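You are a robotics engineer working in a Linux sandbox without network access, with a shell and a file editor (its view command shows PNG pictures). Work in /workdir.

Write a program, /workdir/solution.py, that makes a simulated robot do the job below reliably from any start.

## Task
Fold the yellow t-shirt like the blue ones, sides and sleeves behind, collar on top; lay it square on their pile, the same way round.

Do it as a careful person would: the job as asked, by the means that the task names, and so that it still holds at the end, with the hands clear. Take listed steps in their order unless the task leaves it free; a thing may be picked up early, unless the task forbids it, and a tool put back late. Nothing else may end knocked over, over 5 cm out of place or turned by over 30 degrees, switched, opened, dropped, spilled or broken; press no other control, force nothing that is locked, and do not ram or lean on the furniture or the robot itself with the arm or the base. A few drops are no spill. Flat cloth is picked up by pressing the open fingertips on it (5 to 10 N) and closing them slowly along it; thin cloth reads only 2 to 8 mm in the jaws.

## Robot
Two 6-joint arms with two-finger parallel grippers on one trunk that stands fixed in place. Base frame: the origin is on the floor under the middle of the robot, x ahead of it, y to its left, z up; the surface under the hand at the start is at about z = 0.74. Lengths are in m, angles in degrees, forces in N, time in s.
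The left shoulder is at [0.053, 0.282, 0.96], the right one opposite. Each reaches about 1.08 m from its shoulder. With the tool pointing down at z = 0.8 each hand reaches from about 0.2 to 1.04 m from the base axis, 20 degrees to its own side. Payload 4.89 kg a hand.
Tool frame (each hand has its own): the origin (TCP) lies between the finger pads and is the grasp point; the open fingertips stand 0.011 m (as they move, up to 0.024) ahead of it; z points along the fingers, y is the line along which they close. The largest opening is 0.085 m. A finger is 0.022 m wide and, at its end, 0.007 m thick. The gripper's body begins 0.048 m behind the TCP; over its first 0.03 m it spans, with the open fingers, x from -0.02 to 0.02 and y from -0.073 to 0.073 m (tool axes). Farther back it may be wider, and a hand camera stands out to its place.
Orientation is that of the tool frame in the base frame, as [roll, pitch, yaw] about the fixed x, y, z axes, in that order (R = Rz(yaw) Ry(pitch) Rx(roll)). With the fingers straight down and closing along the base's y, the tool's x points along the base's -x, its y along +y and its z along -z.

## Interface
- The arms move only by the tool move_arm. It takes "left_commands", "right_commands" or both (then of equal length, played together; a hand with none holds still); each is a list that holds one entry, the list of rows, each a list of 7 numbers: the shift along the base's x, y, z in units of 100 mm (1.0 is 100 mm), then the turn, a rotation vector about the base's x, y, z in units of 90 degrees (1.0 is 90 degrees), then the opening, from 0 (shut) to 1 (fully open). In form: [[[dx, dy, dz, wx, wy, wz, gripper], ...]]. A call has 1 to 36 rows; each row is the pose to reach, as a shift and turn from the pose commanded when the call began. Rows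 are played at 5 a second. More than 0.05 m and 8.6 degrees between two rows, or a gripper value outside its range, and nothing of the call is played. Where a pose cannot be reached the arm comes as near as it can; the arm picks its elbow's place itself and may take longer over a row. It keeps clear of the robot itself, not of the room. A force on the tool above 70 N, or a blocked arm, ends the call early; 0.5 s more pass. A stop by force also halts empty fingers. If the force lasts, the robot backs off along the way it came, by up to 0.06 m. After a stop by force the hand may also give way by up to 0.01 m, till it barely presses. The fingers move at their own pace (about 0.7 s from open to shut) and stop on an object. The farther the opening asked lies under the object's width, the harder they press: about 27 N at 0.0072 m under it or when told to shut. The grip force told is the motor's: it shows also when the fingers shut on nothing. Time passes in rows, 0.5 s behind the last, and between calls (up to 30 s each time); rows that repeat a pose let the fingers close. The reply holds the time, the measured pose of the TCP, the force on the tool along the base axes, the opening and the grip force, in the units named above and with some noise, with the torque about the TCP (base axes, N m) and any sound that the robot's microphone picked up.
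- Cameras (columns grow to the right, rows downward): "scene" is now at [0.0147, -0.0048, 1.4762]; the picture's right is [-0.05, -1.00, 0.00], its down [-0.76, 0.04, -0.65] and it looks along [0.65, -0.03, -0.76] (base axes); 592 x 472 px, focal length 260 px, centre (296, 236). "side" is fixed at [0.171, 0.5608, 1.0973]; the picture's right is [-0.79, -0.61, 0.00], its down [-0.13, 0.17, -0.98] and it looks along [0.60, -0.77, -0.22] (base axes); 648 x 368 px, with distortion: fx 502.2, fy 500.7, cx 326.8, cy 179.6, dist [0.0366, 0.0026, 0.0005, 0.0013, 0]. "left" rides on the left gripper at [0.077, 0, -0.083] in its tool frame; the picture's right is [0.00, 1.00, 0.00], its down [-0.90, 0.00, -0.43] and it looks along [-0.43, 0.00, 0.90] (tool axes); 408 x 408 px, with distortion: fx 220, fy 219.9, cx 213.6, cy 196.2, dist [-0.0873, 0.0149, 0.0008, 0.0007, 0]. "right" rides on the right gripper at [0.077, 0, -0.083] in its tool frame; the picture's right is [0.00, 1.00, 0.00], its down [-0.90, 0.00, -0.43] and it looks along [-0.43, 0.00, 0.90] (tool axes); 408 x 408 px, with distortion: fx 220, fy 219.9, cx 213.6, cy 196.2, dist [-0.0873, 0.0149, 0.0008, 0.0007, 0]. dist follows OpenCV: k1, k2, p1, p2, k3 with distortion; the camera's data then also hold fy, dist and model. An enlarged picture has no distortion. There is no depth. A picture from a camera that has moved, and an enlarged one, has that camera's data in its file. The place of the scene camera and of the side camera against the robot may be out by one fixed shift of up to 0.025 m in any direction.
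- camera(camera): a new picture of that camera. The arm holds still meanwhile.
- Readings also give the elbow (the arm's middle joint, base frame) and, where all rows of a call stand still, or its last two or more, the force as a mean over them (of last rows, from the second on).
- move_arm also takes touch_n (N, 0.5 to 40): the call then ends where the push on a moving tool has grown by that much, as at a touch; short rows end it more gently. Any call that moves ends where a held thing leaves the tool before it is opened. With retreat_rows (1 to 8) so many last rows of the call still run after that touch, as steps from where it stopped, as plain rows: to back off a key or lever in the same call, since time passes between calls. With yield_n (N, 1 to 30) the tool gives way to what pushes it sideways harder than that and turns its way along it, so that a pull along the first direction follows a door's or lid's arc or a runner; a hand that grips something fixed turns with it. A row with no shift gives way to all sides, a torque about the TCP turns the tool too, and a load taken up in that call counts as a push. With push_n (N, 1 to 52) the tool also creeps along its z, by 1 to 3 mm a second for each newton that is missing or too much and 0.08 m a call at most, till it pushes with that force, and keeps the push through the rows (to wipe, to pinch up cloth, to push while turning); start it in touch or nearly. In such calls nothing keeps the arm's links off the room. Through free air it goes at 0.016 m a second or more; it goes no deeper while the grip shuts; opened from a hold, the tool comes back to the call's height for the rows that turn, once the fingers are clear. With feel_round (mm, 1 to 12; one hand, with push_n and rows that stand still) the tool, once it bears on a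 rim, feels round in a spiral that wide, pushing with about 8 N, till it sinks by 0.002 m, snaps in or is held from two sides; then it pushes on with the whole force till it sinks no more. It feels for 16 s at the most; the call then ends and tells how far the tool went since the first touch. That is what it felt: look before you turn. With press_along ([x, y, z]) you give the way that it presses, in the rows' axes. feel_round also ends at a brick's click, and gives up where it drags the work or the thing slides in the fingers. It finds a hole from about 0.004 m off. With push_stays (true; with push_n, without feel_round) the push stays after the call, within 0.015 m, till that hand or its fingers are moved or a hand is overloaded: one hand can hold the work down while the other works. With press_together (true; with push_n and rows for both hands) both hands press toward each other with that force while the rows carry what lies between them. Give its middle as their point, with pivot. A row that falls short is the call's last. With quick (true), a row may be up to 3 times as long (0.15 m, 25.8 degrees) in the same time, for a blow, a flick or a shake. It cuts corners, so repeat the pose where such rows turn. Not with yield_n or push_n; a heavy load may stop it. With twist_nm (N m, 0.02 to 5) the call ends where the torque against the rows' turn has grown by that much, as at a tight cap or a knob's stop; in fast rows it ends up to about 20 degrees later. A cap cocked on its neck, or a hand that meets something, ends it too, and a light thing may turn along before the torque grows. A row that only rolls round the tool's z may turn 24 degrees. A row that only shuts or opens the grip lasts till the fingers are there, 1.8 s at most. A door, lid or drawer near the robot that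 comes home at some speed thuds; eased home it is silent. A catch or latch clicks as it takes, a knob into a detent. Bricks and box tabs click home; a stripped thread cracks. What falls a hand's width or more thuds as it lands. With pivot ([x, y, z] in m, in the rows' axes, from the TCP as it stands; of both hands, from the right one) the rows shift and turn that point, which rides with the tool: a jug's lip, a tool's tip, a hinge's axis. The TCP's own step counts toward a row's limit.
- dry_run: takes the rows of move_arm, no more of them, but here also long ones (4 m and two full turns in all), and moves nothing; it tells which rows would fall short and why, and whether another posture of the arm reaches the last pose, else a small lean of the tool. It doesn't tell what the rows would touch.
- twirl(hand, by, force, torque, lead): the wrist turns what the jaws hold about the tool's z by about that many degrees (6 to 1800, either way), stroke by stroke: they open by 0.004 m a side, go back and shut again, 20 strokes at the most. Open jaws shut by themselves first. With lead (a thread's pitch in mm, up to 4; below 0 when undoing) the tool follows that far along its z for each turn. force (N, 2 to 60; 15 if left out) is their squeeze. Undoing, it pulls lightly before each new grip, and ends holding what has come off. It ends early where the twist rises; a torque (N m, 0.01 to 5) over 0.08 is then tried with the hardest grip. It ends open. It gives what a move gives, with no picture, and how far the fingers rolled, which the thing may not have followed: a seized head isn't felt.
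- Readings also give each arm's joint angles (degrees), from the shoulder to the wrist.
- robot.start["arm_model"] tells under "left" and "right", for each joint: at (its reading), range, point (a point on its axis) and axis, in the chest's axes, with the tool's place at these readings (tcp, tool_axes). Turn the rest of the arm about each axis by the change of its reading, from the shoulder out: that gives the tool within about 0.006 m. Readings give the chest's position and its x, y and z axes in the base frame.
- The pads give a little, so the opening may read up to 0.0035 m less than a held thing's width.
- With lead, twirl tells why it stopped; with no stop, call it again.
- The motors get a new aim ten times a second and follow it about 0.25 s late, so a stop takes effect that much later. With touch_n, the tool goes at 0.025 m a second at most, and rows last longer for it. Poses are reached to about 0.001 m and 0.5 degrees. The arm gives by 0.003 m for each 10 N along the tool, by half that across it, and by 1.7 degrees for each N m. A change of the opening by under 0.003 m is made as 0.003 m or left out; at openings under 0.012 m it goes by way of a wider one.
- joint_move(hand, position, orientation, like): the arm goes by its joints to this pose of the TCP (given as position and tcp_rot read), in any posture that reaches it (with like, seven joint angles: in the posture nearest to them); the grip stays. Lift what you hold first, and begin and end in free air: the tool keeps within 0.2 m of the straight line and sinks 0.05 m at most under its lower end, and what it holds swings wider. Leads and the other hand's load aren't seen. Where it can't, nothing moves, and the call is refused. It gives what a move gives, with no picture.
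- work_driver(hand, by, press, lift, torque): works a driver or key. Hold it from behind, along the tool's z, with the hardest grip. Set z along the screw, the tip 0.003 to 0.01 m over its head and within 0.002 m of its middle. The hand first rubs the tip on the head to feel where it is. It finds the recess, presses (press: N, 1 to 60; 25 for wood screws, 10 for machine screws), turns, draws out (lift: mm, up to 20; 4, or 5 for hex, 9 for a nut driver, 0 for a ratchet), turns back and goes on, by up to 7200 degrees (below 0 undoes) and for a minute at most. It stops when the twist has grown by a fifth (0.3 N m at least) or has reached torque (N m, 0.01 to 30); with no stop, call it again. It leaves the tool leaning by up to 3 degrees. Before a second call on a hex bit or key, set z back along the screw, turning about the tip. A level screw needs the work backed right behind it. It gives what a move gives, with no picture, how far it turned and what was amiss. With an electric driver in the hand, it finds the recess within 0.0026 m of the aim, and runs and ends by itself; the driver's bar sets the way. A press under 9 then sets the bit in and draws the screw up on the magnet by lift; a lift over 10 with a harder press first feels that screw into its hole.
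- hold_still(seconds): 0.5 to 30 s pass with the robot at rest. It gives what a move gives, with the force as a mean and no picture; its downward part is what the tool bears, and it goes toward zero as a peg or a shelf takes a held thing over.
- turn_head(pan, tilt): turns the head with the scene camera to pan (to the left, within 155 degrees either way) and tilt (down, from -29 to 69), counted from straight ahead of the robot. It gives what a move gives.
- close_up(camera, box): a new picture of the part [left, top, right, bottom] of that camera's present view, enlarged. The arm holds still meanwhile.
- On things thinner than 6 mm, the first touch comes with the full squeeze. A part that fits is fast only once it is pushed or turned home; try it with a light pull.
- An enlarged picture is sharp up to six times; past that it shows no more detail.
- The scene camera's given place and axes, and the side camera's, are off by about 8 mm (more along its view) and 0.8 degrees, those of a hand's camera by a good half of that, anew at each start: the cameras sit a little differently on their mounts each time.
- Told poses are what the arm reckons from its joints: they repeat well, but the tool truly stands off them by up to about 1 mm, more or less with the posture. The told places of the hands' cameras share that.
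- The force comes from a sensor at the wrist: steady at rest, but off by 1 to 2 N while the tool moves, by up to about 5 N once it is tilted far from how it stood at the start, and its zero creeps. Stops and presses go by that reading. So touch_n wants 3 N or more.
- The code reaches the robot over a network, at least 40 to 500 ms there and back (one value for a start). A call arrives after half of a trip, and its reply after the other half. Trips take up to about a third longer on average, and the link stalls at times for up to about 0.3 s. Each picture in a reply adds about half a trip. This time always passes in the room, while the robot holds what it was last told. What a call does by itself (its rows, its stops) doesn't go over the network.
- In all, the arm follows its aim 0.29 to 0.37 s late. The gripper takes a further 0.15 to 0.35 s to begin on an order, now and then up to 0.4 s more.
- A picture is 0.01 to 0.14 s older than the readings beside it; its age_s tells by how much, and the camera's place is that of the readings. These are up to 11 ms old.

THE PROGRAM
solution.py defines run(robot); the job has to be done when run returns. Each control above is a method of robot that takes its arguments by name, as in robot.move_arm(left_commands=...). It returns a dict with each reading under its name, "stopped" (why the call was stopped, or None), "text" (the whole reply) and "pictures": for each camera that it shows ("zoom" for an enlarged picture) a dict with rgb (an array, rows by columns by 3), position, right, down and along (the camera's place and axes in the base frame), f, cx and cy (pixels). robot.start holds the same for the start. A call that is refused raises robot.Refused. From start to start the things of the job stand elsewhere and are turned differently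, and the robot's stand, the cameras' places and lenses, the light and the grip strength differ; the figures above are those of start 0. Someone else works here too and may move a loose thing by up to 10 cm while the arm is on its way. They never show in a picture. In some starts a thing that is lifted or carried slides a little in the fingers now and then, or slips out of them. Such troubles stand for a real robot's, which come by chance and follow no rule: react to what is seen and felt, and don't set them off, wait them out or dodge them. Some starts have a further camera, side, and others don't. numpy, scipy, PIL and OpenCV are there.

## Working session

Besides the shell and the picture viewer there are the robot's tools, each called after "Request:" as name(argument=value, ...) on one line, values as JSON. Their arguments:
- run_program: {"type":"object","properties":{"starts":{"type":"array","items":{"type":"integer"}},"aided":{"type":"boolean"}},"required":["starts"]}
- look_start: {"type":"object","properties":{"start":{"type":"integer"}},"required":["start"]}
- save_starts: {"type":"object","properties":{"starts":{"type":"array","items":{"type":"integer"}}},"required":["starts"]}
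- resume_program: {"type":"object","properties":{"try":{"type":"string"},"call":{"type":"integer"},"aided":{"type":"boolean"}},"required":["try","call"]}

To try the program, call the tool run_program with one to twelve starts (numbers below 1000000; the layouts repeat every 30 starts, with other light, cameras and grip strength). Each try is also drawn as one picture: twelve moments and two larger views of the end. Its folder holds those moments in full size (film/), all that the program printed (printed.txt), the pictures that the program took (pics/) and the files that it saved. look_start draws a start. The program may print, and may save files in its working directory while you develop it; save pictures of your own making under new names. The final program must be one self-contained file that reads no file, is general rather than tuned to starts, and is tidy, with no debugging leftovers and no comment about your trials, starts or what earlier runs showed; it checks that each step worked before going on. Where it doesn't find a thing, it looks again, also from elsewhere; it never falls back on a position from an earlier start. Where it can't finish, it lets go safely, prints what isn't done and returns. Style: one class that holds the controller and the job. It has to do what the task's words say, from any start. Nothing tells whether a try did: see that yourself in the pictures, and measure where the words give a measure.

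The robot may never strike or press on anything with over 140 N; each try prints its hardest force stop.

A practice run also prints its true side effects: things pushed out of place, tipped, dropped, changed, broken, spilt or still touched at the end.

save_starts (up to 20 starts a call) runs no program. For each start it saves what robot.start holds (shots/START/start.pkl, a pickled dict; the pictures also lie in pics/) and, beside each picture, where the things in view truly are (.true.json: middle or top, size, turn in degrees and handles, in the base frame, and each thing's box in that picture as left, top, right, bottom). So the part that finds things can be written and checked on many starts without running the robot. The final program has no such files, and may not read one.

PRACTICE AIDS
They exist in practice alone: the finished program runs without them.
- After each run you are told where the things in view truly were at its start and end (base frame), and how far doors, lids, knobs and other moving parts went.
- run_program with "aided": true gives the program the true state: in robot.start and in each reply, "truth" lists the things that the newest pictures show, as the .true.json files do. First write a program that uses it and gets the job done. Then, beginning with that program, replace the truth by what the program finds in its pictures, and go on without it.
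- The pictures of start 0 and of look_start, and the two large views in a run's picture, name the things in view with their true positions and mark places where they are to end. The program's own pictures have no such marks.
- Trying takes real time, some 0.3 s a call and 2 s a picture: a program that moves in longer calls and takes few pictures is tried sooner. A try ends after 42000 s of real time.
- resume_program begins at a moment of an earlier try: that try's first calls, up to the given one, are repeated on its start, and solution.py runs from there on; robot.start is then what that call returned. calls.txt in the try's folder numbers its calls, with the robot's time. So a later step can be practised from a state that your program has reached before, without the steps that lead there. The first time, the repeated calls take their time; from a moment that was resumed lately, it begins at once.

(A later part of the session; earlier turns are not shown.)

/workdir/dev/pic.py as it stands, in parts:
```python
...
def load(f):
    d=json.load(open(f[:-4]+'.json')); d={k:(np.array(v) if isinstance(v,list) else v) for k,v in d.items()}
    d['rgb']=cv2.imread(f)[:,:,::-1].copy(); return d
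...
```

```bash
cd /workdir; cat > /tmp/p13.py <<'E'
import json,re,glob
for s in range(6):
    rows=[json.loads(l) for l in open(f'runs/013_start{s}/res.txt')]
    print(rows[0][:3])
    T={}
    for px,py,yaw,ll,lt,rl,rt,sl,t in rows:
        bad=set()
        for m in re.finditer(r'fall short: row ([\d, ]+)',t):
            bad|={int(x) for x in re.findall(r'\d+',m.group(1))}
        T[ll,lt,rl,rt]=(''.join('x' if r in bad else '.' for r in range(1,19)),sl,t)
    for ll in (0,10,20):
        for lt in (20,35,50,65):
            print(ll,lt,'%.3f'%T[ll,lt,0,-5][1],end=' ')
            for rl in (0,10,20):
                print('|',end=' ')
                for rt in (-5,10,25,40):
                    s_=T[ll,lt,rl,rt][0]
                    # first failing of the last run
                    k=len(s_.rstrip('x'))
                    print('%2d%s'%(k,'*' if 'x' in s_[:k] else ' '),end=' ')
            print()
E
python3 /tmp/p13.py
```

```text
[0.497, -0.484, -6]
0 20 0.064 | 18* 18* 14*  1  | 18* 18* 18*  6* |  1   1  18* 12* 
0 35 0.086 | 18* 18* 14*  1  | 18* 18* 18*  6* | 18* 18* 18* 12* 
0 50 0.096 | 18* 18* 14*  0  | 18* 18* 18*  6* | 18* 18* 18* 12* 
0 65 0.084 | 18* 18* 14*  0  | 18* 18* 18*  6* | 18* 18* 18* 12* 
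10 20 0.103 | 15  16   5   1  | 18  18  11   2  | 18  18  16   1  
10 35 0.123 | 18* 18* 14*  1  | 18*  1  18*  6* |  1  18* 18* 12* 
10 50 0.127 | 18* 18* 14*  0  | 18* 18* 18*  6* | 18* 18* 18* 12* 
10 65 0.111 | 18* 18* 14*  0  | 18* 18* 18*  6* | 18* 18* 18* 12* 
20 20 0.137 | 18  18   5   1  | 18  18  11   2  | 18  18  16   1  
20 35 0.154 | 18* 18* 14*  1  | 18*  1  18*  2  |  1  18* 18*  1  
20 50 0.155 | 18* 18* 14*  1  | 18* 18* 18*  6* | 18* 18* 18* 12* 
20 65 0.137 | 18* 18* 14*  0  | 18* 18* 18*  0  | 18* 18* 18* 12* 
[0.553, -0.51, 0]
0 20 0.006 |  8*  7* 15* 10* | 12* 11* 18* 14* | 17* 16* 18* 18* 
0 35 0.025 | 18* 18* 18* 18* | 18* 18* 18* 18* | 18* 18* 18* 18* 
0 50 0.033 | 18* 18* 18* 18* | 18* 18* 18* 18* | 18* 18* 18* 18* 
0 65 0.023 | 18* 18  18* 18* | 18* 18* 18* 18* | 18* 18* 18* 18* 
10 20 0.046 | 13* 14* 18* 10* | 18* 18* 18* 14* | 18* 18* 18* 18* 
10 35 0.063 | 18* 18* 18* 18* | 18* 18* 18* 18* | 18* 18*  1  18* 
10 50 0.066 | 18* 18* 18* 18* | 18* 18* 18* 18* | 18* 18* 18* 18* 
10 65 0.050 | 18* 18* 18* 18* | 18* 18* 18* 18* | 18  18* 18* 18* 
20 20 0.082 | 18  18  18  10  | 18  18  18  14  | 18  18  18  18  
20 35 0.095 | 18  18  18*  1  | 18  18  18* 18* | 18  18* 18* 18* 
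20 50 0.095 | 18* 18* 18* 18* | 18  18* 18* 18* | 18* 18* 18* 18* 
20 65 0.075 | 18* 18* 18* 18* | 18* 18* 18* 18* | 18* 18* 18* 18* 
[0.507, -0.428, -1]
0 20 0.102 |  9  10   5   1  | 13  14  10   1  | 18  18  16   6* 
0 35 0.121 | 18* 18* 18*  1  | 18* 18* 18*  1  | 18* 18* 18* 11* 
0 50 0.129 | 18* 18* 18*  0  | 18* 18* 18*  0  | 18* 18* 18*  0  
0 65 0.118 | 18* 18* 18*  0  | 18* 18* 18*  5* | 18* 18* 18* 11* 
10 20 0.143 | 16  17   5   1  | 18  18  10   1  | 18  18  16   6* 
10 35 0.159 | 18* 18* 18*  1  | 18* 18*  1   1  | 18* 18*  1  11* 
10 50 0.162 | 18* 18* 18*  1  | 18* 18* 18*  5* | 18* 18* 18* 11* 
10 65 0.144 | 18* 18* 18*  0  | 18* 18* 18*  0  | 18* 18* 18* 11* 
20 20 0.179 | 18  18   5   1  | 18  18  10   1  | 18  18  16   6* 
20 35 0.192 | 18  18*  2   1  | 18* 18*  5   1  | 18* 18   9   6* 
20 50 0.190 | 18* 18* 18*  1  | 18* 18* 18*  1  | 18* 18* 18*  6* 
20 65 0.169 | 18* 18* 18*  1  | 18* 18* 18*  1  | 18* 18* 18*  1  
[0.56, -0.492, 7]
0 20 0.002 |  7*  6* 14* 13* | 12* 10* 17* 18* | 17* 15* 18* 18* 
0 35 0.015 | 18* 18* 18* 18* | 18* 18* 18* 18* | 18* 18* 18* 18* 
0 50 0.020 | 18* 18* 18* 18* | 18* 18* 18* 18* | 18* 18* 18* 18* 
0 65 0.013 | 18* 18* 18* 18* | 18* 18* 18* 18* | 18* 18* 18* 18* 
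10 20 0.045 | 12  12  18  13  | 17  16  18  18  | 18  18  18  18* 
10 35 0.055 | 18* 18* 18* 18* | 18* 18* 18* 18* | 18* 18* 18* 18* 
10 50 0.055 | 18* 18* 18  18* | 18* 18* 18* 18* | 18* 18* 18* 18* 
10 65 0.039 | 18* 18* 18* 18* | 18* 18* 18* 18* | 18* 18* 18* 18* 
20 20 0.083 | 18  18  18  13  | 18  18  18  18  | 18  18  18  18* 
20 35 0.090 | 18  17* 17* 18* | 18* 18* 18*  1  | 18  18*  1   1  
20 50 0.085 | 18* 18* 18* 18* | 18* 18* 18* 18* | 18* 18* 18* 18* 
20 65 0.064 | 18* 18* 18* 18* | 18* 18* 18* 18* | 18* 18* 18* 18* 
[0.646, -0.466, 0]
0 20 0.010 |  9* 12* 15* 18* | 14* 16* 18* 18* | 18* 18* 18* 18* 
0 35 0.034 | 17*  9* 11* 15* | 18* 13* 15* 18* | 18* 18* 18* 18* 
0 50 0.045 | 18  17   8  10  | 18  18  13  14  | 18  18  17  17  
0 65 0.034 | 18  18  17   8  | 18  18  18  12  | 18  18  18  17  
10 20 0.048 | 16* 18* 18* 18* | 18* 18* 18* 18* | 18* 18* 18* 18* 
10 35 0.069 | 18  15  17  18  | 18  18  18  18  | 18  18  18  18  
10 50 0.076 | 18  18  14  17  | 18  18  18  18  | 18  18  18  18  
10 65 0.061 | 18  18  18  14  | 18  18  18  18  | 18  18  18  18  
20 20 0.081 | 18  18  18  18  | 18  18  18  18  | 18  18  18  18  
20 35 0.099 | 18  18  18  18  | 18  18  18  18  | 18  18  18  18  
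20 50 0.103 | 18  18  18  18  | 18  18  18  18  | 18  18  18  18  
20 65 0.086 | 18  18  18  18  | 18  18  18  18  | 18  18  18  18  
[0.539, -0.294, 6]
0 20 0.198 | 13  14  16   1  | 17  18  18   1  | 18  18  18   3  
0 35 0.215 | 18  11  14   1  | 18  16  18   1  | 18  18  18   3  
0 50 0.221 | 18* 18* 18* 18* | 18* 18* 18   4* | 18* 18* 18* 10* 
0 65 0.210 | 18* 18* 18* 18* | 18* 18* 18*  4* | 18* 18* 18* 10* 
10 20 0.240 | 18  18  18   1  | 18  18  18   1  | 18  18  18   3  
10 35 0.254 | 18  18  18   1  | 18  18  18   1  | 18  18  18   3  
10 50 0.255 | 18  18  18   1  | 18  18   3   1  | 18  18   7   3  
10 65 0.234 |  1  18* 18* 18* |  1  18* 18*  1  | 18* 18* 18*  1  
20 20 0.277 | 18  18  18   1  | 18  18  18   1  | 18  18  18   3  
20 35 0.288 | 18  18  18   1  | 18  18  18   1  | 18  18  18   3  
20 50 0.284 | 18  18  18   1  | 18  18  18   1  | 18  18  18   3  
20 65 0.259 |  1   1   1   1  |  1   1   1   1  |  1   1   1   1  
```

```bash
cd /workdir; cat > /tmp/p13b.py <<'E'
import json,re,glob,sys
for s in map(int,sys.argv[1:]):
    rows=[json.loads(l) for l in open(f'runs/013_start{s}/res.txt')]
    print(rows[0][:3])
    T={}
    for px,py,yaw,ll,lt,rl,rt,sl,t in rows:
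        bad={}
        for m in re.finditer(r'(left|right) hand would fall short: row ([\d, ]+)\(row \d+: ([^;]+);',t):
            for x in re.findall(r'\d+',m.group(2)): bad[int(x)]=bad.get(int(x),'')+m.group(1)[0]
        T[ll,lt,rl,rt]=(''.join({'l':'l','r':'r','lr':'B'}[bad[r]] if r in bad else '.' for r in range(1,19)),sl,t)
    for ll in (0,10,20):
        for lt in (20,35,50,65):
            for rl in (0,10):
                print('%2d %2d %2d'%(ll,lt,rl),'%.3f'%T[ll,lt,0,-5][1],end=' ')
                for rt in (-5,10,25,40):
                    print(T[ll,lt,rl,rt][0],end='  ')
                print()
E
python3 /tmp/p13b.py 0 1 2; cat dev/kin.py; python3 - <<'E'
import json,re,collections
c=collections.Counter()
for s in range(6):
    for l in open(f'/workdir/runs/013_start{s}/res.txt'):
        for m in re.finditer(r'\(row \d+: ([^;]+);',json.loads(l)[-1]): c[m.group(1)]+=1
print(c)
E
```

```text
[0.497, -0.484, -6]
 0 20  0 0.064 .Bllllll..........  .BB...............  .lBB..........rrrr  .BBBBBBrrrrrrrrrrr  
 0 20 10 0.064 .Blllllllllll.....  .lllllllllllllBB..  .lBB..............  .l....rrrrrrrrrrrr  
 0 35  0 0.086 .B................  .B................  .B............rrrr  .BBBBBBrrrrrrrrrrr  
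 0 35 10 0.086 .B................  .B................  .B................  .lBB..rrrrrrrrrrrr  
 0 50  0 0.096 Bl................  BB................  BB............rrrr  lBBBBBBBBBBBrrrrrr  
 0 50 10 0.096 BB................  BB................  BB................  llBB..rrrrrrrrrrrr  
 0 65  0 0.084 B.................  B.................  B.............rrrr  Brrrrrrrrrrrrrrrrr  
 0 65 10 0.084 B.................  B.................  B.................  B.....rrrrrrrrrrrr  
10 20  0 0.103 ...............rrr  ................rr  .....rrrrrrrrrrrrr  .rrrrrrrrrrrrrrrrr  
10 20 10 0.103 ..................  ..................  ...........rrrrrrr  ..rrrrrrrrrrrrrrrr  
10 35  0 0.123 .B................  .B................  .lBB..........rrrr  .BBBBBBBBrrrrrrrrr  
10 35 10 0.123 .B................  .lllllllllllllllll  .ll...............  .lBB..rrrrrrrrrrrr  
10 50  0 0.127 .B................  .B................  .B............rrrr  lBBBBrrrrrrrrrrrrr  
10 50 10 0.127 .B................  .B................  lB................  llBB..rrrrrrrrrrrr  
10 65  0 0.111 B.................  B.................  B.............rrrr  lBBBBBBrrrrrrrrrrr  
10 65 10 0.111 B.................  B.................  llBB..............  llBB..rrrrrrrrrrrr  
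20 20  0 0.137 ..................  ..................  .....rrrrrrrrrrrrr  .rrrrrrrrrrrrrrrrr  
20 20 10 0.137 ..................  ..................  ...........rrrrrrr  ..rrrrrrrrrrrrrrrr  
20 35  0 0.154 .lllllllll........  .BB...............  .lBB..........rrrr  .Brrrrrrrrrrrrrrrr  
20 35 10 0.154 .llllllllllllll...  .Bllllllllllllllll  .lBB..............  ..rrrrrrrrrrrrrrrr  
20 50  0 0.155 .B................  .B................  .B............rrrr  .BBBBrrrrrrrrrrrrr  
20 50 10 0.155 .B................  .B................  .ll...............  .lBBr.rrrrrrrrrrrr  
20 65  0 0.137 l.................  Bl................  BB............rrrr  lBBBrrrrrrrrrrrrrr  
20 65 10 0.137 BB................  BB................  llBB..............  llBBBBBBBBBBBBBBBB  
[0.553, -0.51, 0]
 0 20  0 0.006 ll......rrrrrrrrrr  ll.....rrrrrrrrrrr  ll.............rrr  ll........rrrrrrrr  
 0 20 10 0.006 ll..........rrrrrr  ll.........rrrrrrr  ll................  ll............rrrr  
 0 35  0 0.025 lBB...............  lB................  lB................  lB................  
 0 35 10 0.025 lB................  lB................  lB................  lll...............  
 0 50  0 0.033 .B................  .B................  .B................  .B................  
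 0 50 10 0.033 .B................  .B................  .B................  .B................  
 0 65  0 0.023 .Brr..............  ..................  .B................  BB................  
 0 65 10 0.023 .B................  .B................  BB................  B.................  
10 20  0 0.046 l............rrrrr  l.............rrrr  l.................  l.........rrrrrrrr  
10 20 10 0.046 l.................  l.................  l.................  l.............rrrr  
10 35  0 0.063 .Blllllll.........  .BB...............  .BB...............  .lBB..............  
10 35 10 0.063 .BB...............  .B................  .BB...............  .llBB.............  
10 50  0 0.066 .B................  .B................  .B................  .B................  
10 50 10 0.066 .B................  .B................  .B................  .B................  
10 65  0 0.050 .B................  .B................  .B................  .B................  
10 65 10 0.050 .B................  .B................  .B................  .B................  
20 20  0 0.082 ..................  ..................  ..................  ..........rrrrrrrr  
20 20 10 0.082 ..................  ..................  ..................  ..............rrrr  
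20 35  0 0.095 ..................  ..................  .llll.............  .lllllllllBBBlllll  
20 35 10 0.095 ..................  ..................  .llllllll.........  .ll...............  
20 50  0 0.095 .B................  .B................  .B................  .B................  
20 50 10 0.095 ..................  .B................  .B................  .B................  
20 65  0 0.075 .B................  .B................  .B................  .B................  
20 65 10 0.075 .B................  .B................  .B................  .B................  
[0.507, -0.428, -1]
 0 20  0 0.102 .........rrrrrrrrr  ..........rrrrrrrr  .....rrrrrrrrrrrrr  .rrrrrrrrrrrrrrrrr  
 0 20 10 0.102 .............rrrrr  ..............rrrr  ..........rrrrrrrr  .rrrrrrrrrrrrrrrrr  
 0 35  0 0.121 .B................  .B................  .B................  .BBBBBBrrrrrrrrrrr  
 0 35 10 0.121 .B................  .B................  .lllBB............  .BBllrrrrrrrrrrrrr  
 0 50  0 0.129 .B................  .B................  lB................  lBrrrrrrrrrrrrrrrr  
 0 50 10 0.129 .B................  lB................  lB................  lBBllBBBBBBrrrrrrr  
 0 65  0 0.118 BB................  BB................  B.................  Brrrrrrrrrrrrrrrrr  
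 0 65 10 0.118 B.................  B.................  B.................  B....rrrrrrrrrrrrr  
10 20  0 0.143 ................rr  .................r  .....rrrrrrrrrrrrr  .rrrrrrrrrrrrrrrrr  
10 20 10 0.143 ..................  ..................  ..........rrrrrrrr  .rrrrrrrrrrrrrrrrr  
10 35  0 0.159 .BB...............  .B................  .BB...............  .BBBBBBrrrrrrrrrrr  
10 35 10 0.159 .B................  .BB...............  .lllllllllBBBlllll  .BBllrrrrrrrrrrrrr  
10 50  0 0.162 .B................  .B................  .B................  .Brrrrrrrrrrrrrrrr  
10 50 10 0.162 .B................  .B................  .B................  .B...rrrrrrrrrrrrr  
10 65  0 0.144 BB................  BB................  BB................  Brrrrrrrrrrrrrrrrr  
10 65 10 0.144 BB................  BB................  l.................  lBBllrrrrrrrrrrrrr  
20 20  0 0.179 ..................  ..................  .....rrrrrrrrrrrrr  .rrrrrrrrrrrrrrrrr  
20 20 10 0.179 ..................  ..................  ..........rrrrrrrr  .rrrrrrrrrrrrrrrrr  
20 35  0 0.192 ..................  .llll.............  ..rrrrrrrrrrrrrrrr  .rrrrrrrrrrrrrrrrr  
20 35 10 0.192 .llll.............  .l................  .....rrrrrrrrrrrrr  .rrrrrrrrrrrrrrrrr  
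20 50  0 0.190 .B................  .B................  .lBB..............  .BBBBrrrrrrrrrrrrr  
20 50 10 0.190 .B................  .B................  .lBB..............  .rrrrrrrrrrrrrrrrr  
20 65  0 0.169 .B................  .B................  .B................  .BBBBBrrrrrrrrrrrr  
20 65 10 0.169 .B................  .B................  llBB..............  .BBBBBBBBBBBBBBBBB  
import pickle,numpy as np,sys
sys.path.insert(0,'/workdir/dev')
from lib import *
from scipy.optimize import least_squares
M=pickle.load(open('/workdir/shots/0/start.pkl','rb'))['arm_model']
def fk(h,q):
    m=M[h];R=np.eye(3);t=np.zeros(3);pts=[]
    for i in range(7):
        a=np.array(m['axis'][i]);p=np.array(m['point'][i])
        pts.append(R@p+t+V(0,0,.96))
        if not a.any(): continue
        Ri=rv(a,q[i]-m['at'][i]); t=t+R@(p-Ri@p); R=R@Ri
    return R@np.array(m['tcp'])+t+V(0,0,.96),R@np.array(m['tool_axes']).T,np.array(pts)
def ik(h,p,R,q0=None):
    m=M[h];q0=np.array(m['at'] if q0 is None else q0,float);idx=[0,1,3,4,5,6];rg=np.array(m['range'])[idx]
    def f(x):
        q=q0.copy();q[idx]=x;pp,RR,_=fk(h,q);return np.r_[(pp-p)*1000,Rot.from_matrix(RR@R.T).as_rotvec()*500]
    s=least_squares(f,np.clip(q0[idx],rg[:,0]+.01,rg[:,1]-.01),bounds=(rg[:,0],rg[:,1]),xtol=1e-4,ftol=1e-4);q=q0.copy();q[idx]=s.x
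    return q,np.linalg.norm(s.fun)
Counter({'the arm would meet the other arm': 872, "the arm would meet the robot's body": 111, 'joint 3 at its end (1 is at the shoulder)': 99, 'joint 6 at its end (1 is at the shoulder)': 28})
```

```bash
cd /workdir; python3 - <<'E'
import pickle,numpy as np
np.set_printoptions(precision=3,suppress=True)
M=pickle.load(open('/workdir/shots/0/start.pkl','rb'))['arm_model']
for h in ('left','right'):
    print(h)
    for k,v in M[h].items(): print(k,np.array(v))
E
grep -h "short\|block" runs/012_start*/log.txt | cut -c1-400 | head -30; cat dev/hooks.py
```

```text
left
at [  2.72   5.2    0.   102.08 107.31  89.99   2.72]
range [[-170.  170.]
 [ -95.  112.]
 [   0.    0.]
 [   2.  164.]
 [ -66.  273.]
 [-170.  170.]
 [-175.  175.]]
point [[0.06  0.42  0.   ]
 [0.053 0.282 0.   ]
 [0.053 0.282 0.   ]
 [0.098 0.411 0.423]
 [0.472 0.393 0.307]
 [0.466 0.267 0.307]
 [0.566 0.262 0.207]]
axis [[ 0.     0.    -1.   ]
 [ 0.047  0.999  0.   ]
 [ 0.     0.     0.   ]
 [ 0.047  0.999  0.   ]
 [-0.047 -0.999  0.   ]
 [ 0.999 -0.047  0.001]
 [-0.001  0.     1.   ]]
slides [False False False False False False False]
tcp [0.566 0.262 0.065]
tool_axes [[-1.     0.    -0.001]
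 [ 0.     1.    -0.   ]
 [ 0.001 -0.    -1.   ]]
right
at [  2.67   3.29   0.   105.71 109.03  90.01   2.68]
range [[-170.  170.]
 [ -95.  112.]
 [   0.    0.]
 [   2.  164.]
 [ -66.  273.]
 [-170.  170.]
 [-175.  175.]]
point [[ 0.06  -0.42   0.   ]
 [ 0.054 -0.282  0.   ]
 [ 0.054 -0.282  0.   ]
 [ 0.084 -0.412  0.424]
 [ 0.454 -0.395  0.297]
 [ 0.448 -0.268  0.297]
 [ 0.548 -0.263  0.197]]
axis [[ 0.     0.     1.   ]
 [-0.047  0.999  0.   ]
 [ 0.     0.     0.   ]
 [-0.047  0.999  0.   ]
 [ 0.047 -0.999  0.   ]
 [-0.999 -0.047 -0.001]
 [ 0.001 -0.    -1.   ]]
slides [False False False False False False False]
tcp [ 0.548 -0.263  0.055]
tool_axes [[-1.     0.    -0.001]
 [ 0.     1.    -0.   ]
 [ 0.001 -0.    -1.   ]]
dry he other arm; short by 0.006 m and 0.0 degrees; another posture of the arm reaches the last pose) right hand would fall short: row 26 (row 26: the arm would meet the other arm; short by 0.032 m and 2.0 degrees; another posture of the arm reaches the last pose)
dry other arm; short by 0.02 m and 2.0 degrees; another posture of the arm reaches the last pose) right hand would fall short: row 25, 26 (row 25: the arm would meet the other arm; short by 0.006 m and 1.0 degrees; another posture of the arm reaches the last pose)
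dry  arm; short by 0.041 m and 3.0 degrees; another posture of the arm reaches the last pose) right hand would fall short: row 26, 27, 28 (row 26: the arm would meet the other arm; short by 0.015 m and 2.0 degrees; another posture of the arm reaches the last pose)
dry he other arm; short by 0.004 m and 0.0 degrees; another posture of the arm reaches the last pose) right hand would fall short: row 26 (row 26: the arm would meet the other arm; short by 0.032 m and 2.0 degrees; another posture of the arm reaches the last pose)
dry ther arm; short by 0.035 m and 3.0 degrees; another posture of the arm reaches the last pose) right hand would fall short: row 26, 27 (row 26: the arm would meet the other arm; short by 0.028 m and 0.0 degrees; another posture of the arm reaches the last pose)
dry he other arm; short by 0.011 m and 1.0 degrees; another posture of the arm reaches the last pose) right hand would fall short: row 26 (row 26: the arm would meet the other arm; short by 0.032 m and 5.0 degrees; another posture of the arm reaches the last pose)
dry he other arm; short by 0.016 m and 2.0 degrees; another posture of the arm reaches the last pose) right hand would fall short: row 26 (row 26: the arm would meet the other arm; short by 0.031 m and 4.0 degrees; another posture of the arm reaches the last pose)
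dry  arm; short by 0.032 m and 2.0 degrees; another posture of the arm reaches the last pose) right hand would fall short: row 26, 27, 28 (row 26: the arm would meet the other arm; short by 0.012 m and 2.0 degrees; another posture of the arm reaches the last pose)
dry  arm; short by 0.038 m and 3.0 degrees; another posture of the arm reaches the last pose) right hand would fall short: row 26, 27, 28 (row 26: the arm would meet the other arm; short by 0.017 m and 2.0 degrees; another posture of the arm reaches the last pose)
dry he other arm; short by 0.033 m and 3.0 degrees; another posture of the arm reaches the last pose) right hand would fall short: row 26 (row 26: the arm would meet the other arm; short by 0.032 m and 2.0 degrees; another posture of the arm reaches the last pose)
dry other arm; short by 0.03 m and 3.0 degrees; another posture of the arm reaches the last pose) right hand would fall short: row 26, 27 (row 26: the arm would meet the other arm; short by 0.018 m and 1.0 degrees; another posture of the arm reaches the last pose)
dry ther arm; short by 0.034 m and 4.0 degrees; another posture of the arm reaches the last pose) right hand would fall short: row 26, 27 (row 26: the arm would meet the other arm; short by 0.027 m and 0.0 degrees; another posture of the arm reaches the last pose)
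dry he other arm; short by 0.043 m and 4.0 degrees; another posture of the arm reaches the last pose) right hand would fall short: row 29 (row 29: the arm would meet the other arm; short by 0.006 m and 0.0 degrees; another posture of the arm reaches the last pose)
dry he other arm; short by 0.007 m and 1.0 degrees; another posture of the arm reaches the last pose) right hand would fall short: row 26 (row 26: the arm would meet the other arm; short by 0.031 m and 5.0 degrees; another posture of the arm reaches the last pose)
dry he other arm; short by 0.012 m and 2.0 degrees; another posture of the arm reaches the last pose) right hand would fall short: row 26 (row 26: the arm would meet the other arm; short by 0.031 m and 4.0 degrees; another posture of the arm reaches the last pose)
dry left hand would fall short: row 26, 27, 28, 29 (row 26: the arm would meet the other arm; short by 0.023 m and 1.0 degrees; another posture of the arm reaches the last pose)
dry left hand would fall short: row 26, 27, 28, 29 (row 26: the arm would meet the other arm; short by 0.031 m and 2.0 degrees; another posture of the arm reaches the last pose)
dry ther arm; short by 0.036 m and 3.0 degrees; another posture of the arm reaches the last pose) right hand would fall short: row 26, 27 (row 26: the arm would meet the other arm; short by 0.024 m and 3.0 degrees; another posture of the arm reaches the last pose)
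dry  arm; short by 0.041 m and 5.0 degrees; another posture of the arm reaches the last pose) right hand would fall short: row 26, 27, 28 (row 26: the arm would meet the other arm; short by 0.024 m and 2.0 degrees; another posture of the arm reaches the last pose)
dry ther arm; short by 0.024 m and 2.0 degrees; another posture of the arm reaches the last pose) right hand would fall short: row 26, 27 (row 26: the arm would meet the other arm; short by 0.015 m and 1.0 degrees; another posture of the arm reaches the last pose)
dry ther arm; short by 0.029 m and 3.0 degrees; another posture of the arm reaches the last pose) right hand would fall short: row 26, 27 (row 26: the arm would meet the other arm; short by 0.018 m and 1.0 degrees; another posture of the arm reaches the last pose)
dry ther arm; short by 0.033 m and 4.0 degrees; another posture of the arm reaches the last pose) right hand would fall short: row 26, 27 (row 26: the arm would meet the other arm; short by 0.025 m and 0.0 degrees; another posture of the arm reaches the last pose)
dry left hand would fall short: row 26, 27, 28, 29 (row 26: the arm would meet the other arm; short by 0.031 m and 3.0 degrees; another posture of the arm reaches the last pose)
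dry ther arm; short by 0.039 m and 4.0 degrees; another posture of the arm reaches the last pose) right hand would fall short: row 28, 29 (row 28: the arm would meet the other arm; short by 0.012 m and 0.0 degrees; another posture of the arm reaches the last pose)
dry ther arm; short by 0.005 m and 1.0 degrees; another posture of the arm reaches the last pose) right hand would fall short: row 28, 29 (row 28: the arm would meet the other arm; short by 0.017 m and 0.0 degrees; another posture of the arm reaches the last pose)
dry he other arm; short by 0.009 m and 1.0 degrees; another posture of the arm reaches the last pose) right hand would fall short: row 26 (row 26: the arm would meet the other arm; short by 0.031 m and 4.0 degrees; another posture of the arm reaches the last pose)
dry left hand would fall short: row 26, 27, 28, 29 (row 26: the arm would meet the other arm; short by 0.022 m and 2.0 degrees; another posture of the arm reaches the last pose)
dry left hand would fall short: row 26, 27, 28, 29 (row 26: the arm would meet the other arm; short by 0.029 m and 3.0 degrees; another posture of the arm reaches the last pose)
dry ther arm; short by 0.035 m and 4.0 degrees; another posture of the arm reaches the last pose) right hand would fall short: row 26, 27 (row 26: the arm would meet the other arm; short by 0.014 m and 1.0 degrees; another posture of the arm reaches the last pose)
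dry ther arm; short by 0.038 m and 5.0 degrees; another posture of the arm reaches the last pose) right hand would fall short: row 26, 27 (row 26: the arm would meet the other arm; short by 0.028 m and 2.0 degrees; another posture of the arm reaches the last pose)


import json, time
def log(*a):
    with open('log.txt','a') as f: print(*a,file=f)
def r3(x): return np.round(x,3).tolist()
class Dev(ShirtFolder):
    def __init__(s,robot):
        super().__init__(robot); s.t0=time.time(); s.n=0; s.lay_no=None
        T=robot.start.get('truth')
        if T:
            T=T if isinstance(T,list) else T['things']; y=[x for x in T if 'yellow' in x['name']][0]; c=np.array(y['own_corners']); o=(c[0]+c[1])/2
            s.lay_no=int(np.argmin([np.linalg.norm(np.array(l[0])-o) for l in LAY]))
            var=VAR.get(s.lay_no,{}); s.__dict__.update(var); log('layout',s.lay_no,var)
    def truth(s,tag):
        r=s.robot.camera(camera='scene'); T=r.get('truth')
        if T:
            T=T if isinstance(T,list) else T['things']
            log('T',tag,json.dumps([x for x in T if 'shirt' in x['name']]))
    def say(s,tag):
        l=s.state
        log(tag,'t=%.1f wall=%.0f'%(l['time_s'],time.time()-s.t0),*[f"{h[0]}:{r3(s.pose(h)[0])} F{l[h+'_ft_force'][2]} w{l[h+'_grip_width']}" for h in HANDS],(l['stopped'] or '')[:120],*[k+str(v)[:100] for k,v in l.items() if 'reach' in k])
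    def save(s,name,pic):
        s.n+=1; cv2.imwrite(f'v_{name}.png',pic['rgb'][:,:,::-1]); json.dump({k:(v.tolist() if hasattr(v,'tolist') else v) for k,v in pic.items() if k!='rgb'},open(f'v_{name}.json','w'))
    def side(s,name):
        if 'side' in s.robot.start['pictures']:
            try:
                pic=s.robot.start['pictures']['side']; P=(s.pose('left')[0]+s.pose('right')[0])/2-0.05*UP; d=P-pic['position']; z=d@pic['along']
                u=pic['f']*(d@pic['right'])/z+pic['cx']; v=pic['f']*(d@pic['down'])/z+pic['cy']; H,W=pic['rgb'].shape[:2]; w=min(W,0.55*pic['f']/z)/2; h=w*H/W
                u=np.clip(u,w,W-w); v=np.clip(v,h,H-h)
                s.save(name,s.robot.close_up(camera='side',box=[int(u-w),int(v-h),int(u+w),int(v+h)])['pictures']['zoom'])
            except Exception as e: log('side',e)
    def play(s,paths,**o):
        r=super().play(paths,**o)
        if not r or o or any(s.opening[h]==0 for h in paths): s.say('play %d %s %s'%(len(list(paths.values())[0]),o,r))
        return r
    def peer(s,*a):
        s.pic=super().peer(*a); return s.pic
    def zoom(s,*a):
        s.zpic=super().zoom(*a); return s.zpic
    def calibrate(s):
        super().calibrate(); log('errors',{k:r3(v*1000) for k,v in s.errors.items()})
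    def box(s,tag,b): log(tag,'c',r3(b.centre[:2]),'yaw %.1f L %.3f W %.3f span %.3f'%(heading(b.axis),b.length,b.width,b.span)); np.save(f'o_{tag}.npy',b.outline)
    def measure_pile(s,*a):
        super().measure_pile(*a); s.np_=getattr(s,'np_',0)+1; s.box(f'pile{s.np_}',s.pile); log(' top %.4f'%s.pile.top); s.save(f'pile{s.np_}',s.pic)
    def measure_packet(s,*a):
        super().measure_packet(*a); s.nk=getattr(s,'nk',0)+1; s.box(f'packet{s.nk}',s.packet); s.save(f'packet{s.nk}',s.pic); s.truth(f'packet{s.nk}')
        s.save(f'packet{s.nk}s',ShirtFolder.zoom(s,s.packet.centre,0.6 if s.packet.length>0.3 else 0.42))
    def measure_shirt(s,o):
        super().measure_shirt(o); t=s.shirt; log('shirt',r3(t.origin[:2]),'yaw %.1f L %.3f W %.3f'%(t.yaw,t.length,t.width),{k:r3(v[:2]) for k,v in t.cuffs.items()}); s.truth('start')
    def track_shirt(s):
        o=super().track_shirt(); t=s.shirt; s.nt=getattr(s,'nt',0)+1; log('track',r3(t.origin[:2]),'yaw %.1f'%t.yaw); s.save(f'track{s.nt}',s.zpic); np.save(f'o_track{s.nt}.npy',(o-t.origin)@turn(UP,t.yaw)); return o
    def moved(s,colour,*a):
        r=super().moved(colour,*a); s.nm=getattr(s,'nm',0)+1; log('moved',colour,r); s.save(f'moved{s.nm}',s.zpic)
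        if colour=='blue': s.side('hang')
        return r
    def choose(s,*a):
        w=super().choose(*a); log('way',r3(w)); return w
    def feasible(s,*a):
        robot=s.robot
        class Tap:
            def dry_run(_,**k):
                r=robot.dry_run(**k)
                if 'every row is in reach' not in r['text']: log('dry',r['text'][-260:].replace('\n',' '))
                return r
        s.robot=Tap()
        try: return super().feasible(*a)
        finally: s.robot=robot
    def let_go(s,hands,opening=0.026):
        if opening==0.034: s.side('laid'); s.save('laids',ShirtFolder.zoom(s,s.pile.centre,0.5))
        super().let_go(hands,opening)
    def check(s):
        try: super().check()
        finally:
            s.save('end',s.pic); px=s.contour(s.pic,'yellow')
            if px is not None: s.box('end',s.oblong(s.ground('right',s.pic,px,s.pile.top+0.01),s.pile.axis))
            s.park(0*UP-0.2*LEFT); s.save('ends',ShirtFolder.zoom(s,s.pile.centre+0.05*UP,0.42)); s.truth('end')
def run(robot):
    d=Dev(robot)
    if MODE=='survey': d.survey(); d.track_shirt(); d.say('done')
    else: d.work(); d.say('done')
```

```bash
cd /workdir; for s in 53 58 40 39; do echo == $s; grep -v "^T \|^dry" runs/012_start$s/log.txt | tail -14 | cut -c1-420; done
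```

```text
== 53
play 14 {'push_n': 5} True t=148.4 wall=2317 l:[0.519, 0.306, 0.94] F0.0 w0.0259 r:[0.678, -0.116, 0.735] F5.3 w0.0861 
play 14 {'push_n': 5} True t=152.0 wall=2488 l:[0.519, 0.306, 0.94] F-0.1 w0.0259 r:[0.678, -0.114, 0.734] F5.1 w0.0861 
packet4 c [0.66, -0.12] yaw 179.5 L 0.240 W 0.201 span 0.207
way [55, 10, 25]
play 3 {'push_n': 7} True t=166.9 wall=2669 l:[0.773, -0.045, 0.745] F1.2 w0.0563 r:[0.775, -0.197, 0.745] F0.1 w0.0542 
play 3 {'push_n': 7} True t=168.3 wall=2724 l:[0.772, -0.046, 0.742] F2.8 w0.0563 r:[0.774, -0.197, 0.74] F6.4 w0.0549 
moved yellow False
play 9 {'push_n': 7} True t=171.9 wall=2899 l:[0.748, -0.045, 0.748] F7.3 w0.0084 r:[0.75, -0.196, 0.746] F5.5 w0.0073 
play 29 {} True t=178.5 wall=3103 l:[0.676, -0.4, 1.015] F0.5 w0.0073 r:[0.697, -0.55, 1.015] F0.7 w0.0063 
moved blue False
play 16 {} False t=183.0 wall=3242 l:[0.497, -0.424, 0.829] F0.5 w0.0073 r:[0.509, -0.575, 0.823] F0.2 w0.0063  left hand out of reach, approached as far as the arm canrow 14 (row 14: the arm would meet the other arm; short by 0.01 m and 1.0 degrees)
play 5 {} False t=185.5 wall=3304 l:[0.496, -0.424, 0.83] F0.3 w0.0339 r:[0.506, -0.575, 0.839] F0.1 w0.0343  left hand out of reach, approached as far as the arm canrow 3 (row 3: the arm would meet the other arm; short by 0.015 m and 0.0 degrees)
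end c [0.583, -0.487] yaw 6.0 L 0.224 W 0.207 span 0.221
done t=197.7 wall=3358 l:[0.519, 0.36, 0.94] F-0.1 w0.0339 r:[0.52, -0.359, 0.939] F-0.4 w0.0851 
== 58
moved yellow False
play 14 {'push_n': 5} True t=144.6 wall=2285 l:[0.52, 0.313, 0.94] F0.0 w0.026 r:[0.648, -0.112, 0.736] F5.1 w0.0853 
play 14 {'push_n': 5} True t=148.1 wall=2439 l:[0.52, 0.313, 0.94] F0.2 w0.026 r:[0.649, -0.108, 0.736] F4.8 w0.0853 
packet4 c [0.629, -0.109] yaw 161.8 L 0.236 W 0.191 span 0.194
way [55, 10, 25]
play 3 {'push_n': 7} True t=161.3 wall=2579 l:[0.758, -0.077, 0.744] F0.5 w0.056 r:[0.714, -0.212, 0.745] F0.7 w0.0556 
play 3 {'push_n': 7} True t=162.6 wall=2639 l:[0.758, -0.077, 0.741] F5.9 w0.0564 r:[0.713, -0.212, 0.74] F3.0 w0.0556 
moved yellow False
play 9 {'push_n': 7} True t=165.3 wall=2787 l:[0.735, -0.07, 0.747] F7.4 w0.0069 r:[0.69, -0.204, 0.747] F8.1 w0.008 
play 30 {} True t=172.1 wall=3036 l:[0.628, -0.426, 1.01] F0.5 w0.006 r:[0.613, -0.568, 1.011] F2.7 w0.0071 
moved blue False
play 16 {} False t=175.4 wall=3134 l:[0.51, -0.416, 0.884] F0.9 w0.006 r:[0.497, -0.555, 0.883] F2.4 w0.0071 stopped in row 12 (left hand): the arm was blocked (arm near the other arm); the commanded pose is now the measured one
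end c [0.537, -0.491] yaw -13.1 L 0.204 W 0.200 span 0.208
done t=191.8 wall=3234 l:[0.52, 0.361, 0.94] F-0.4 w0.034 r:[0.52, -0.36, 0.94] F1.0 w0.0853 
== 40
play 14 {'push_n': 5} True t=159.5 wall=2120 l:[0.521, 0.3, 0.94] F0.2 w0.0259 r:[0.7, -0.111, 0.733] F5.7 w0.0856 
play 14 {'push_n': 5} True t=163.4 wall=2293 l:[0.52, 0.3, 0.94] F-0.1 w0.0259 r:[0.716, -0.088, 0.733] F4.4 w0.0856 
packet3 c [0.694, -0.091] yaw 177.7 L 0.244 W 0.209 span 0.213
way [40, 20, 15]
play 3 {'push_n': 7} True t=193.7 wall=2524 l:[0.814, -0.016, 0.747] F1.3 w0.056 r:[0.806, -0.177, 0.747] F0.1 w0.0552 
play 3 {'push_n': 7} True t=195.3 wall=2591 l:[0.814, -0.017, 0.743] F1.4 w0.056 r:[0.805, -0.177, 0.74] F4.0 w0.0552 
play 3 {'push_n': 7} True t=197.1 wall=2665 l:[0.813, -0.017, 0.741] F4.1 w0.056 r:[0.805, -0.177, 0.74] F6.5 w0.0557 
moved yellow False
play 9 {'push_n': 7} True t=201.4 wall=2867 l:[0.789, -0.016, 0.746] F6.7 w0.0077 r:[0.782, -0.175, 0.747] F6.7 w0.0072 
play 29 {} True t=208.3 wall=3093 l:[0.664, -0.393, 1.018] F1.5 w0.0064 r:[0.684, -0.551, 1.017] F0.7 w0.0067 
moved blue False
play 16 {} False t=213.5 wall=3239 l:[0.492, -0.416, 0.841] F1.5 w0.0064 r:[0.514, -0.574, 0.843] F1.2 w0.0067 stopped in row 15 (left hand): the arm was blocked (arm near the other arm); the commanded pose is now the measured one
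end c [0.563, -0.491] yaw 6.2 L 0.235 W 0.212 span 0.219
done t=231.1 wall=3370 l:[0.52, 0.361, 0.94] F0.0 w0.0344 r:[0.52, -0.36, 0.94] F0.6 w0.0851 
== 39
play 14 {'push_n': 5} True t=168.1 wall=2514 l:[0.52, 0.361, 0.94] F-0.3 w0.026 r:[0.69, -0.063, 0.734] F5.0 w0.0852 
play 14 {'push_n': 5} True t=172.0 wall=2707 l:[0.52, 0.361, 0.94] F-0.1 w0.026 r:[0.69, -0.06, 0.734] F5.1 w0.0856 
packet4 c [0.669, -0.062] yaw 173.8 L 0.242 W 0.201 span 0.204
way [40, 10, 15]
play 3 {'push_n': 7} True t=195.7 wall=2922 l:[0.788, 0.003, 0.745] F0.4 w0.0556 r:[0.776, -0.15, 0.746] F0.9 w0.0552 
play 3 {'push_n': 7} True t=197.3 wall=2977 l:[0.788, 0.003, 0.74] F6.1 w0.0559 r:[0.775, -0.149, 0.741] F3.2 w0.0556 
moved yellow False
play 9 {'push_n': 7} True t=201.4 wall=3141 l:[0.764, 0.005, 0.747] F7.8 w0.0084 r:[0.752, -0.147, 0.747] F6.2 w0.0072 
play 29 {} True t=208.2 wall=3337 l:[0.635, -0.351, 1.013] F-0.5 w0.0072 r:[0.633, -0.504, 1.014] F0.1 w0.0067 
moved blue False
play 16 {} False t=213.3 wall=3478 l:[0.453, -0.349, 0.827] F0.4 w0.0072 r:[0.442, -0.501, 0.82] F-0.2 w0.0067  left hand out of reach, approached as far as the arm canrow 14 (row 14: the arm would meet the other arm; short by 0.011 m and 0.0 degrees)
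play 5 {} False t=216.4 wall=3576 l:[0.451, -0.349, 0.833] F0.2 w0.0343 r:[0.441, -0.501, 0.837] F-0.3 w0.0336  left hand out of reach, approached as far as the arm canrow 3 (row 3: the arm would meet the other arm; short by 0.011 m and 0.0 degrees)
end c [0.52, -0.428] yaw -3.7 L 0.227 W 0.204 span 0.213
done t=228.9 wall=3634 l:[0.52, 0.361, 0.94] F-0.1 w0.0343 r:[0.519, -0.359, 0.941] F0.2 w0.0852 
```

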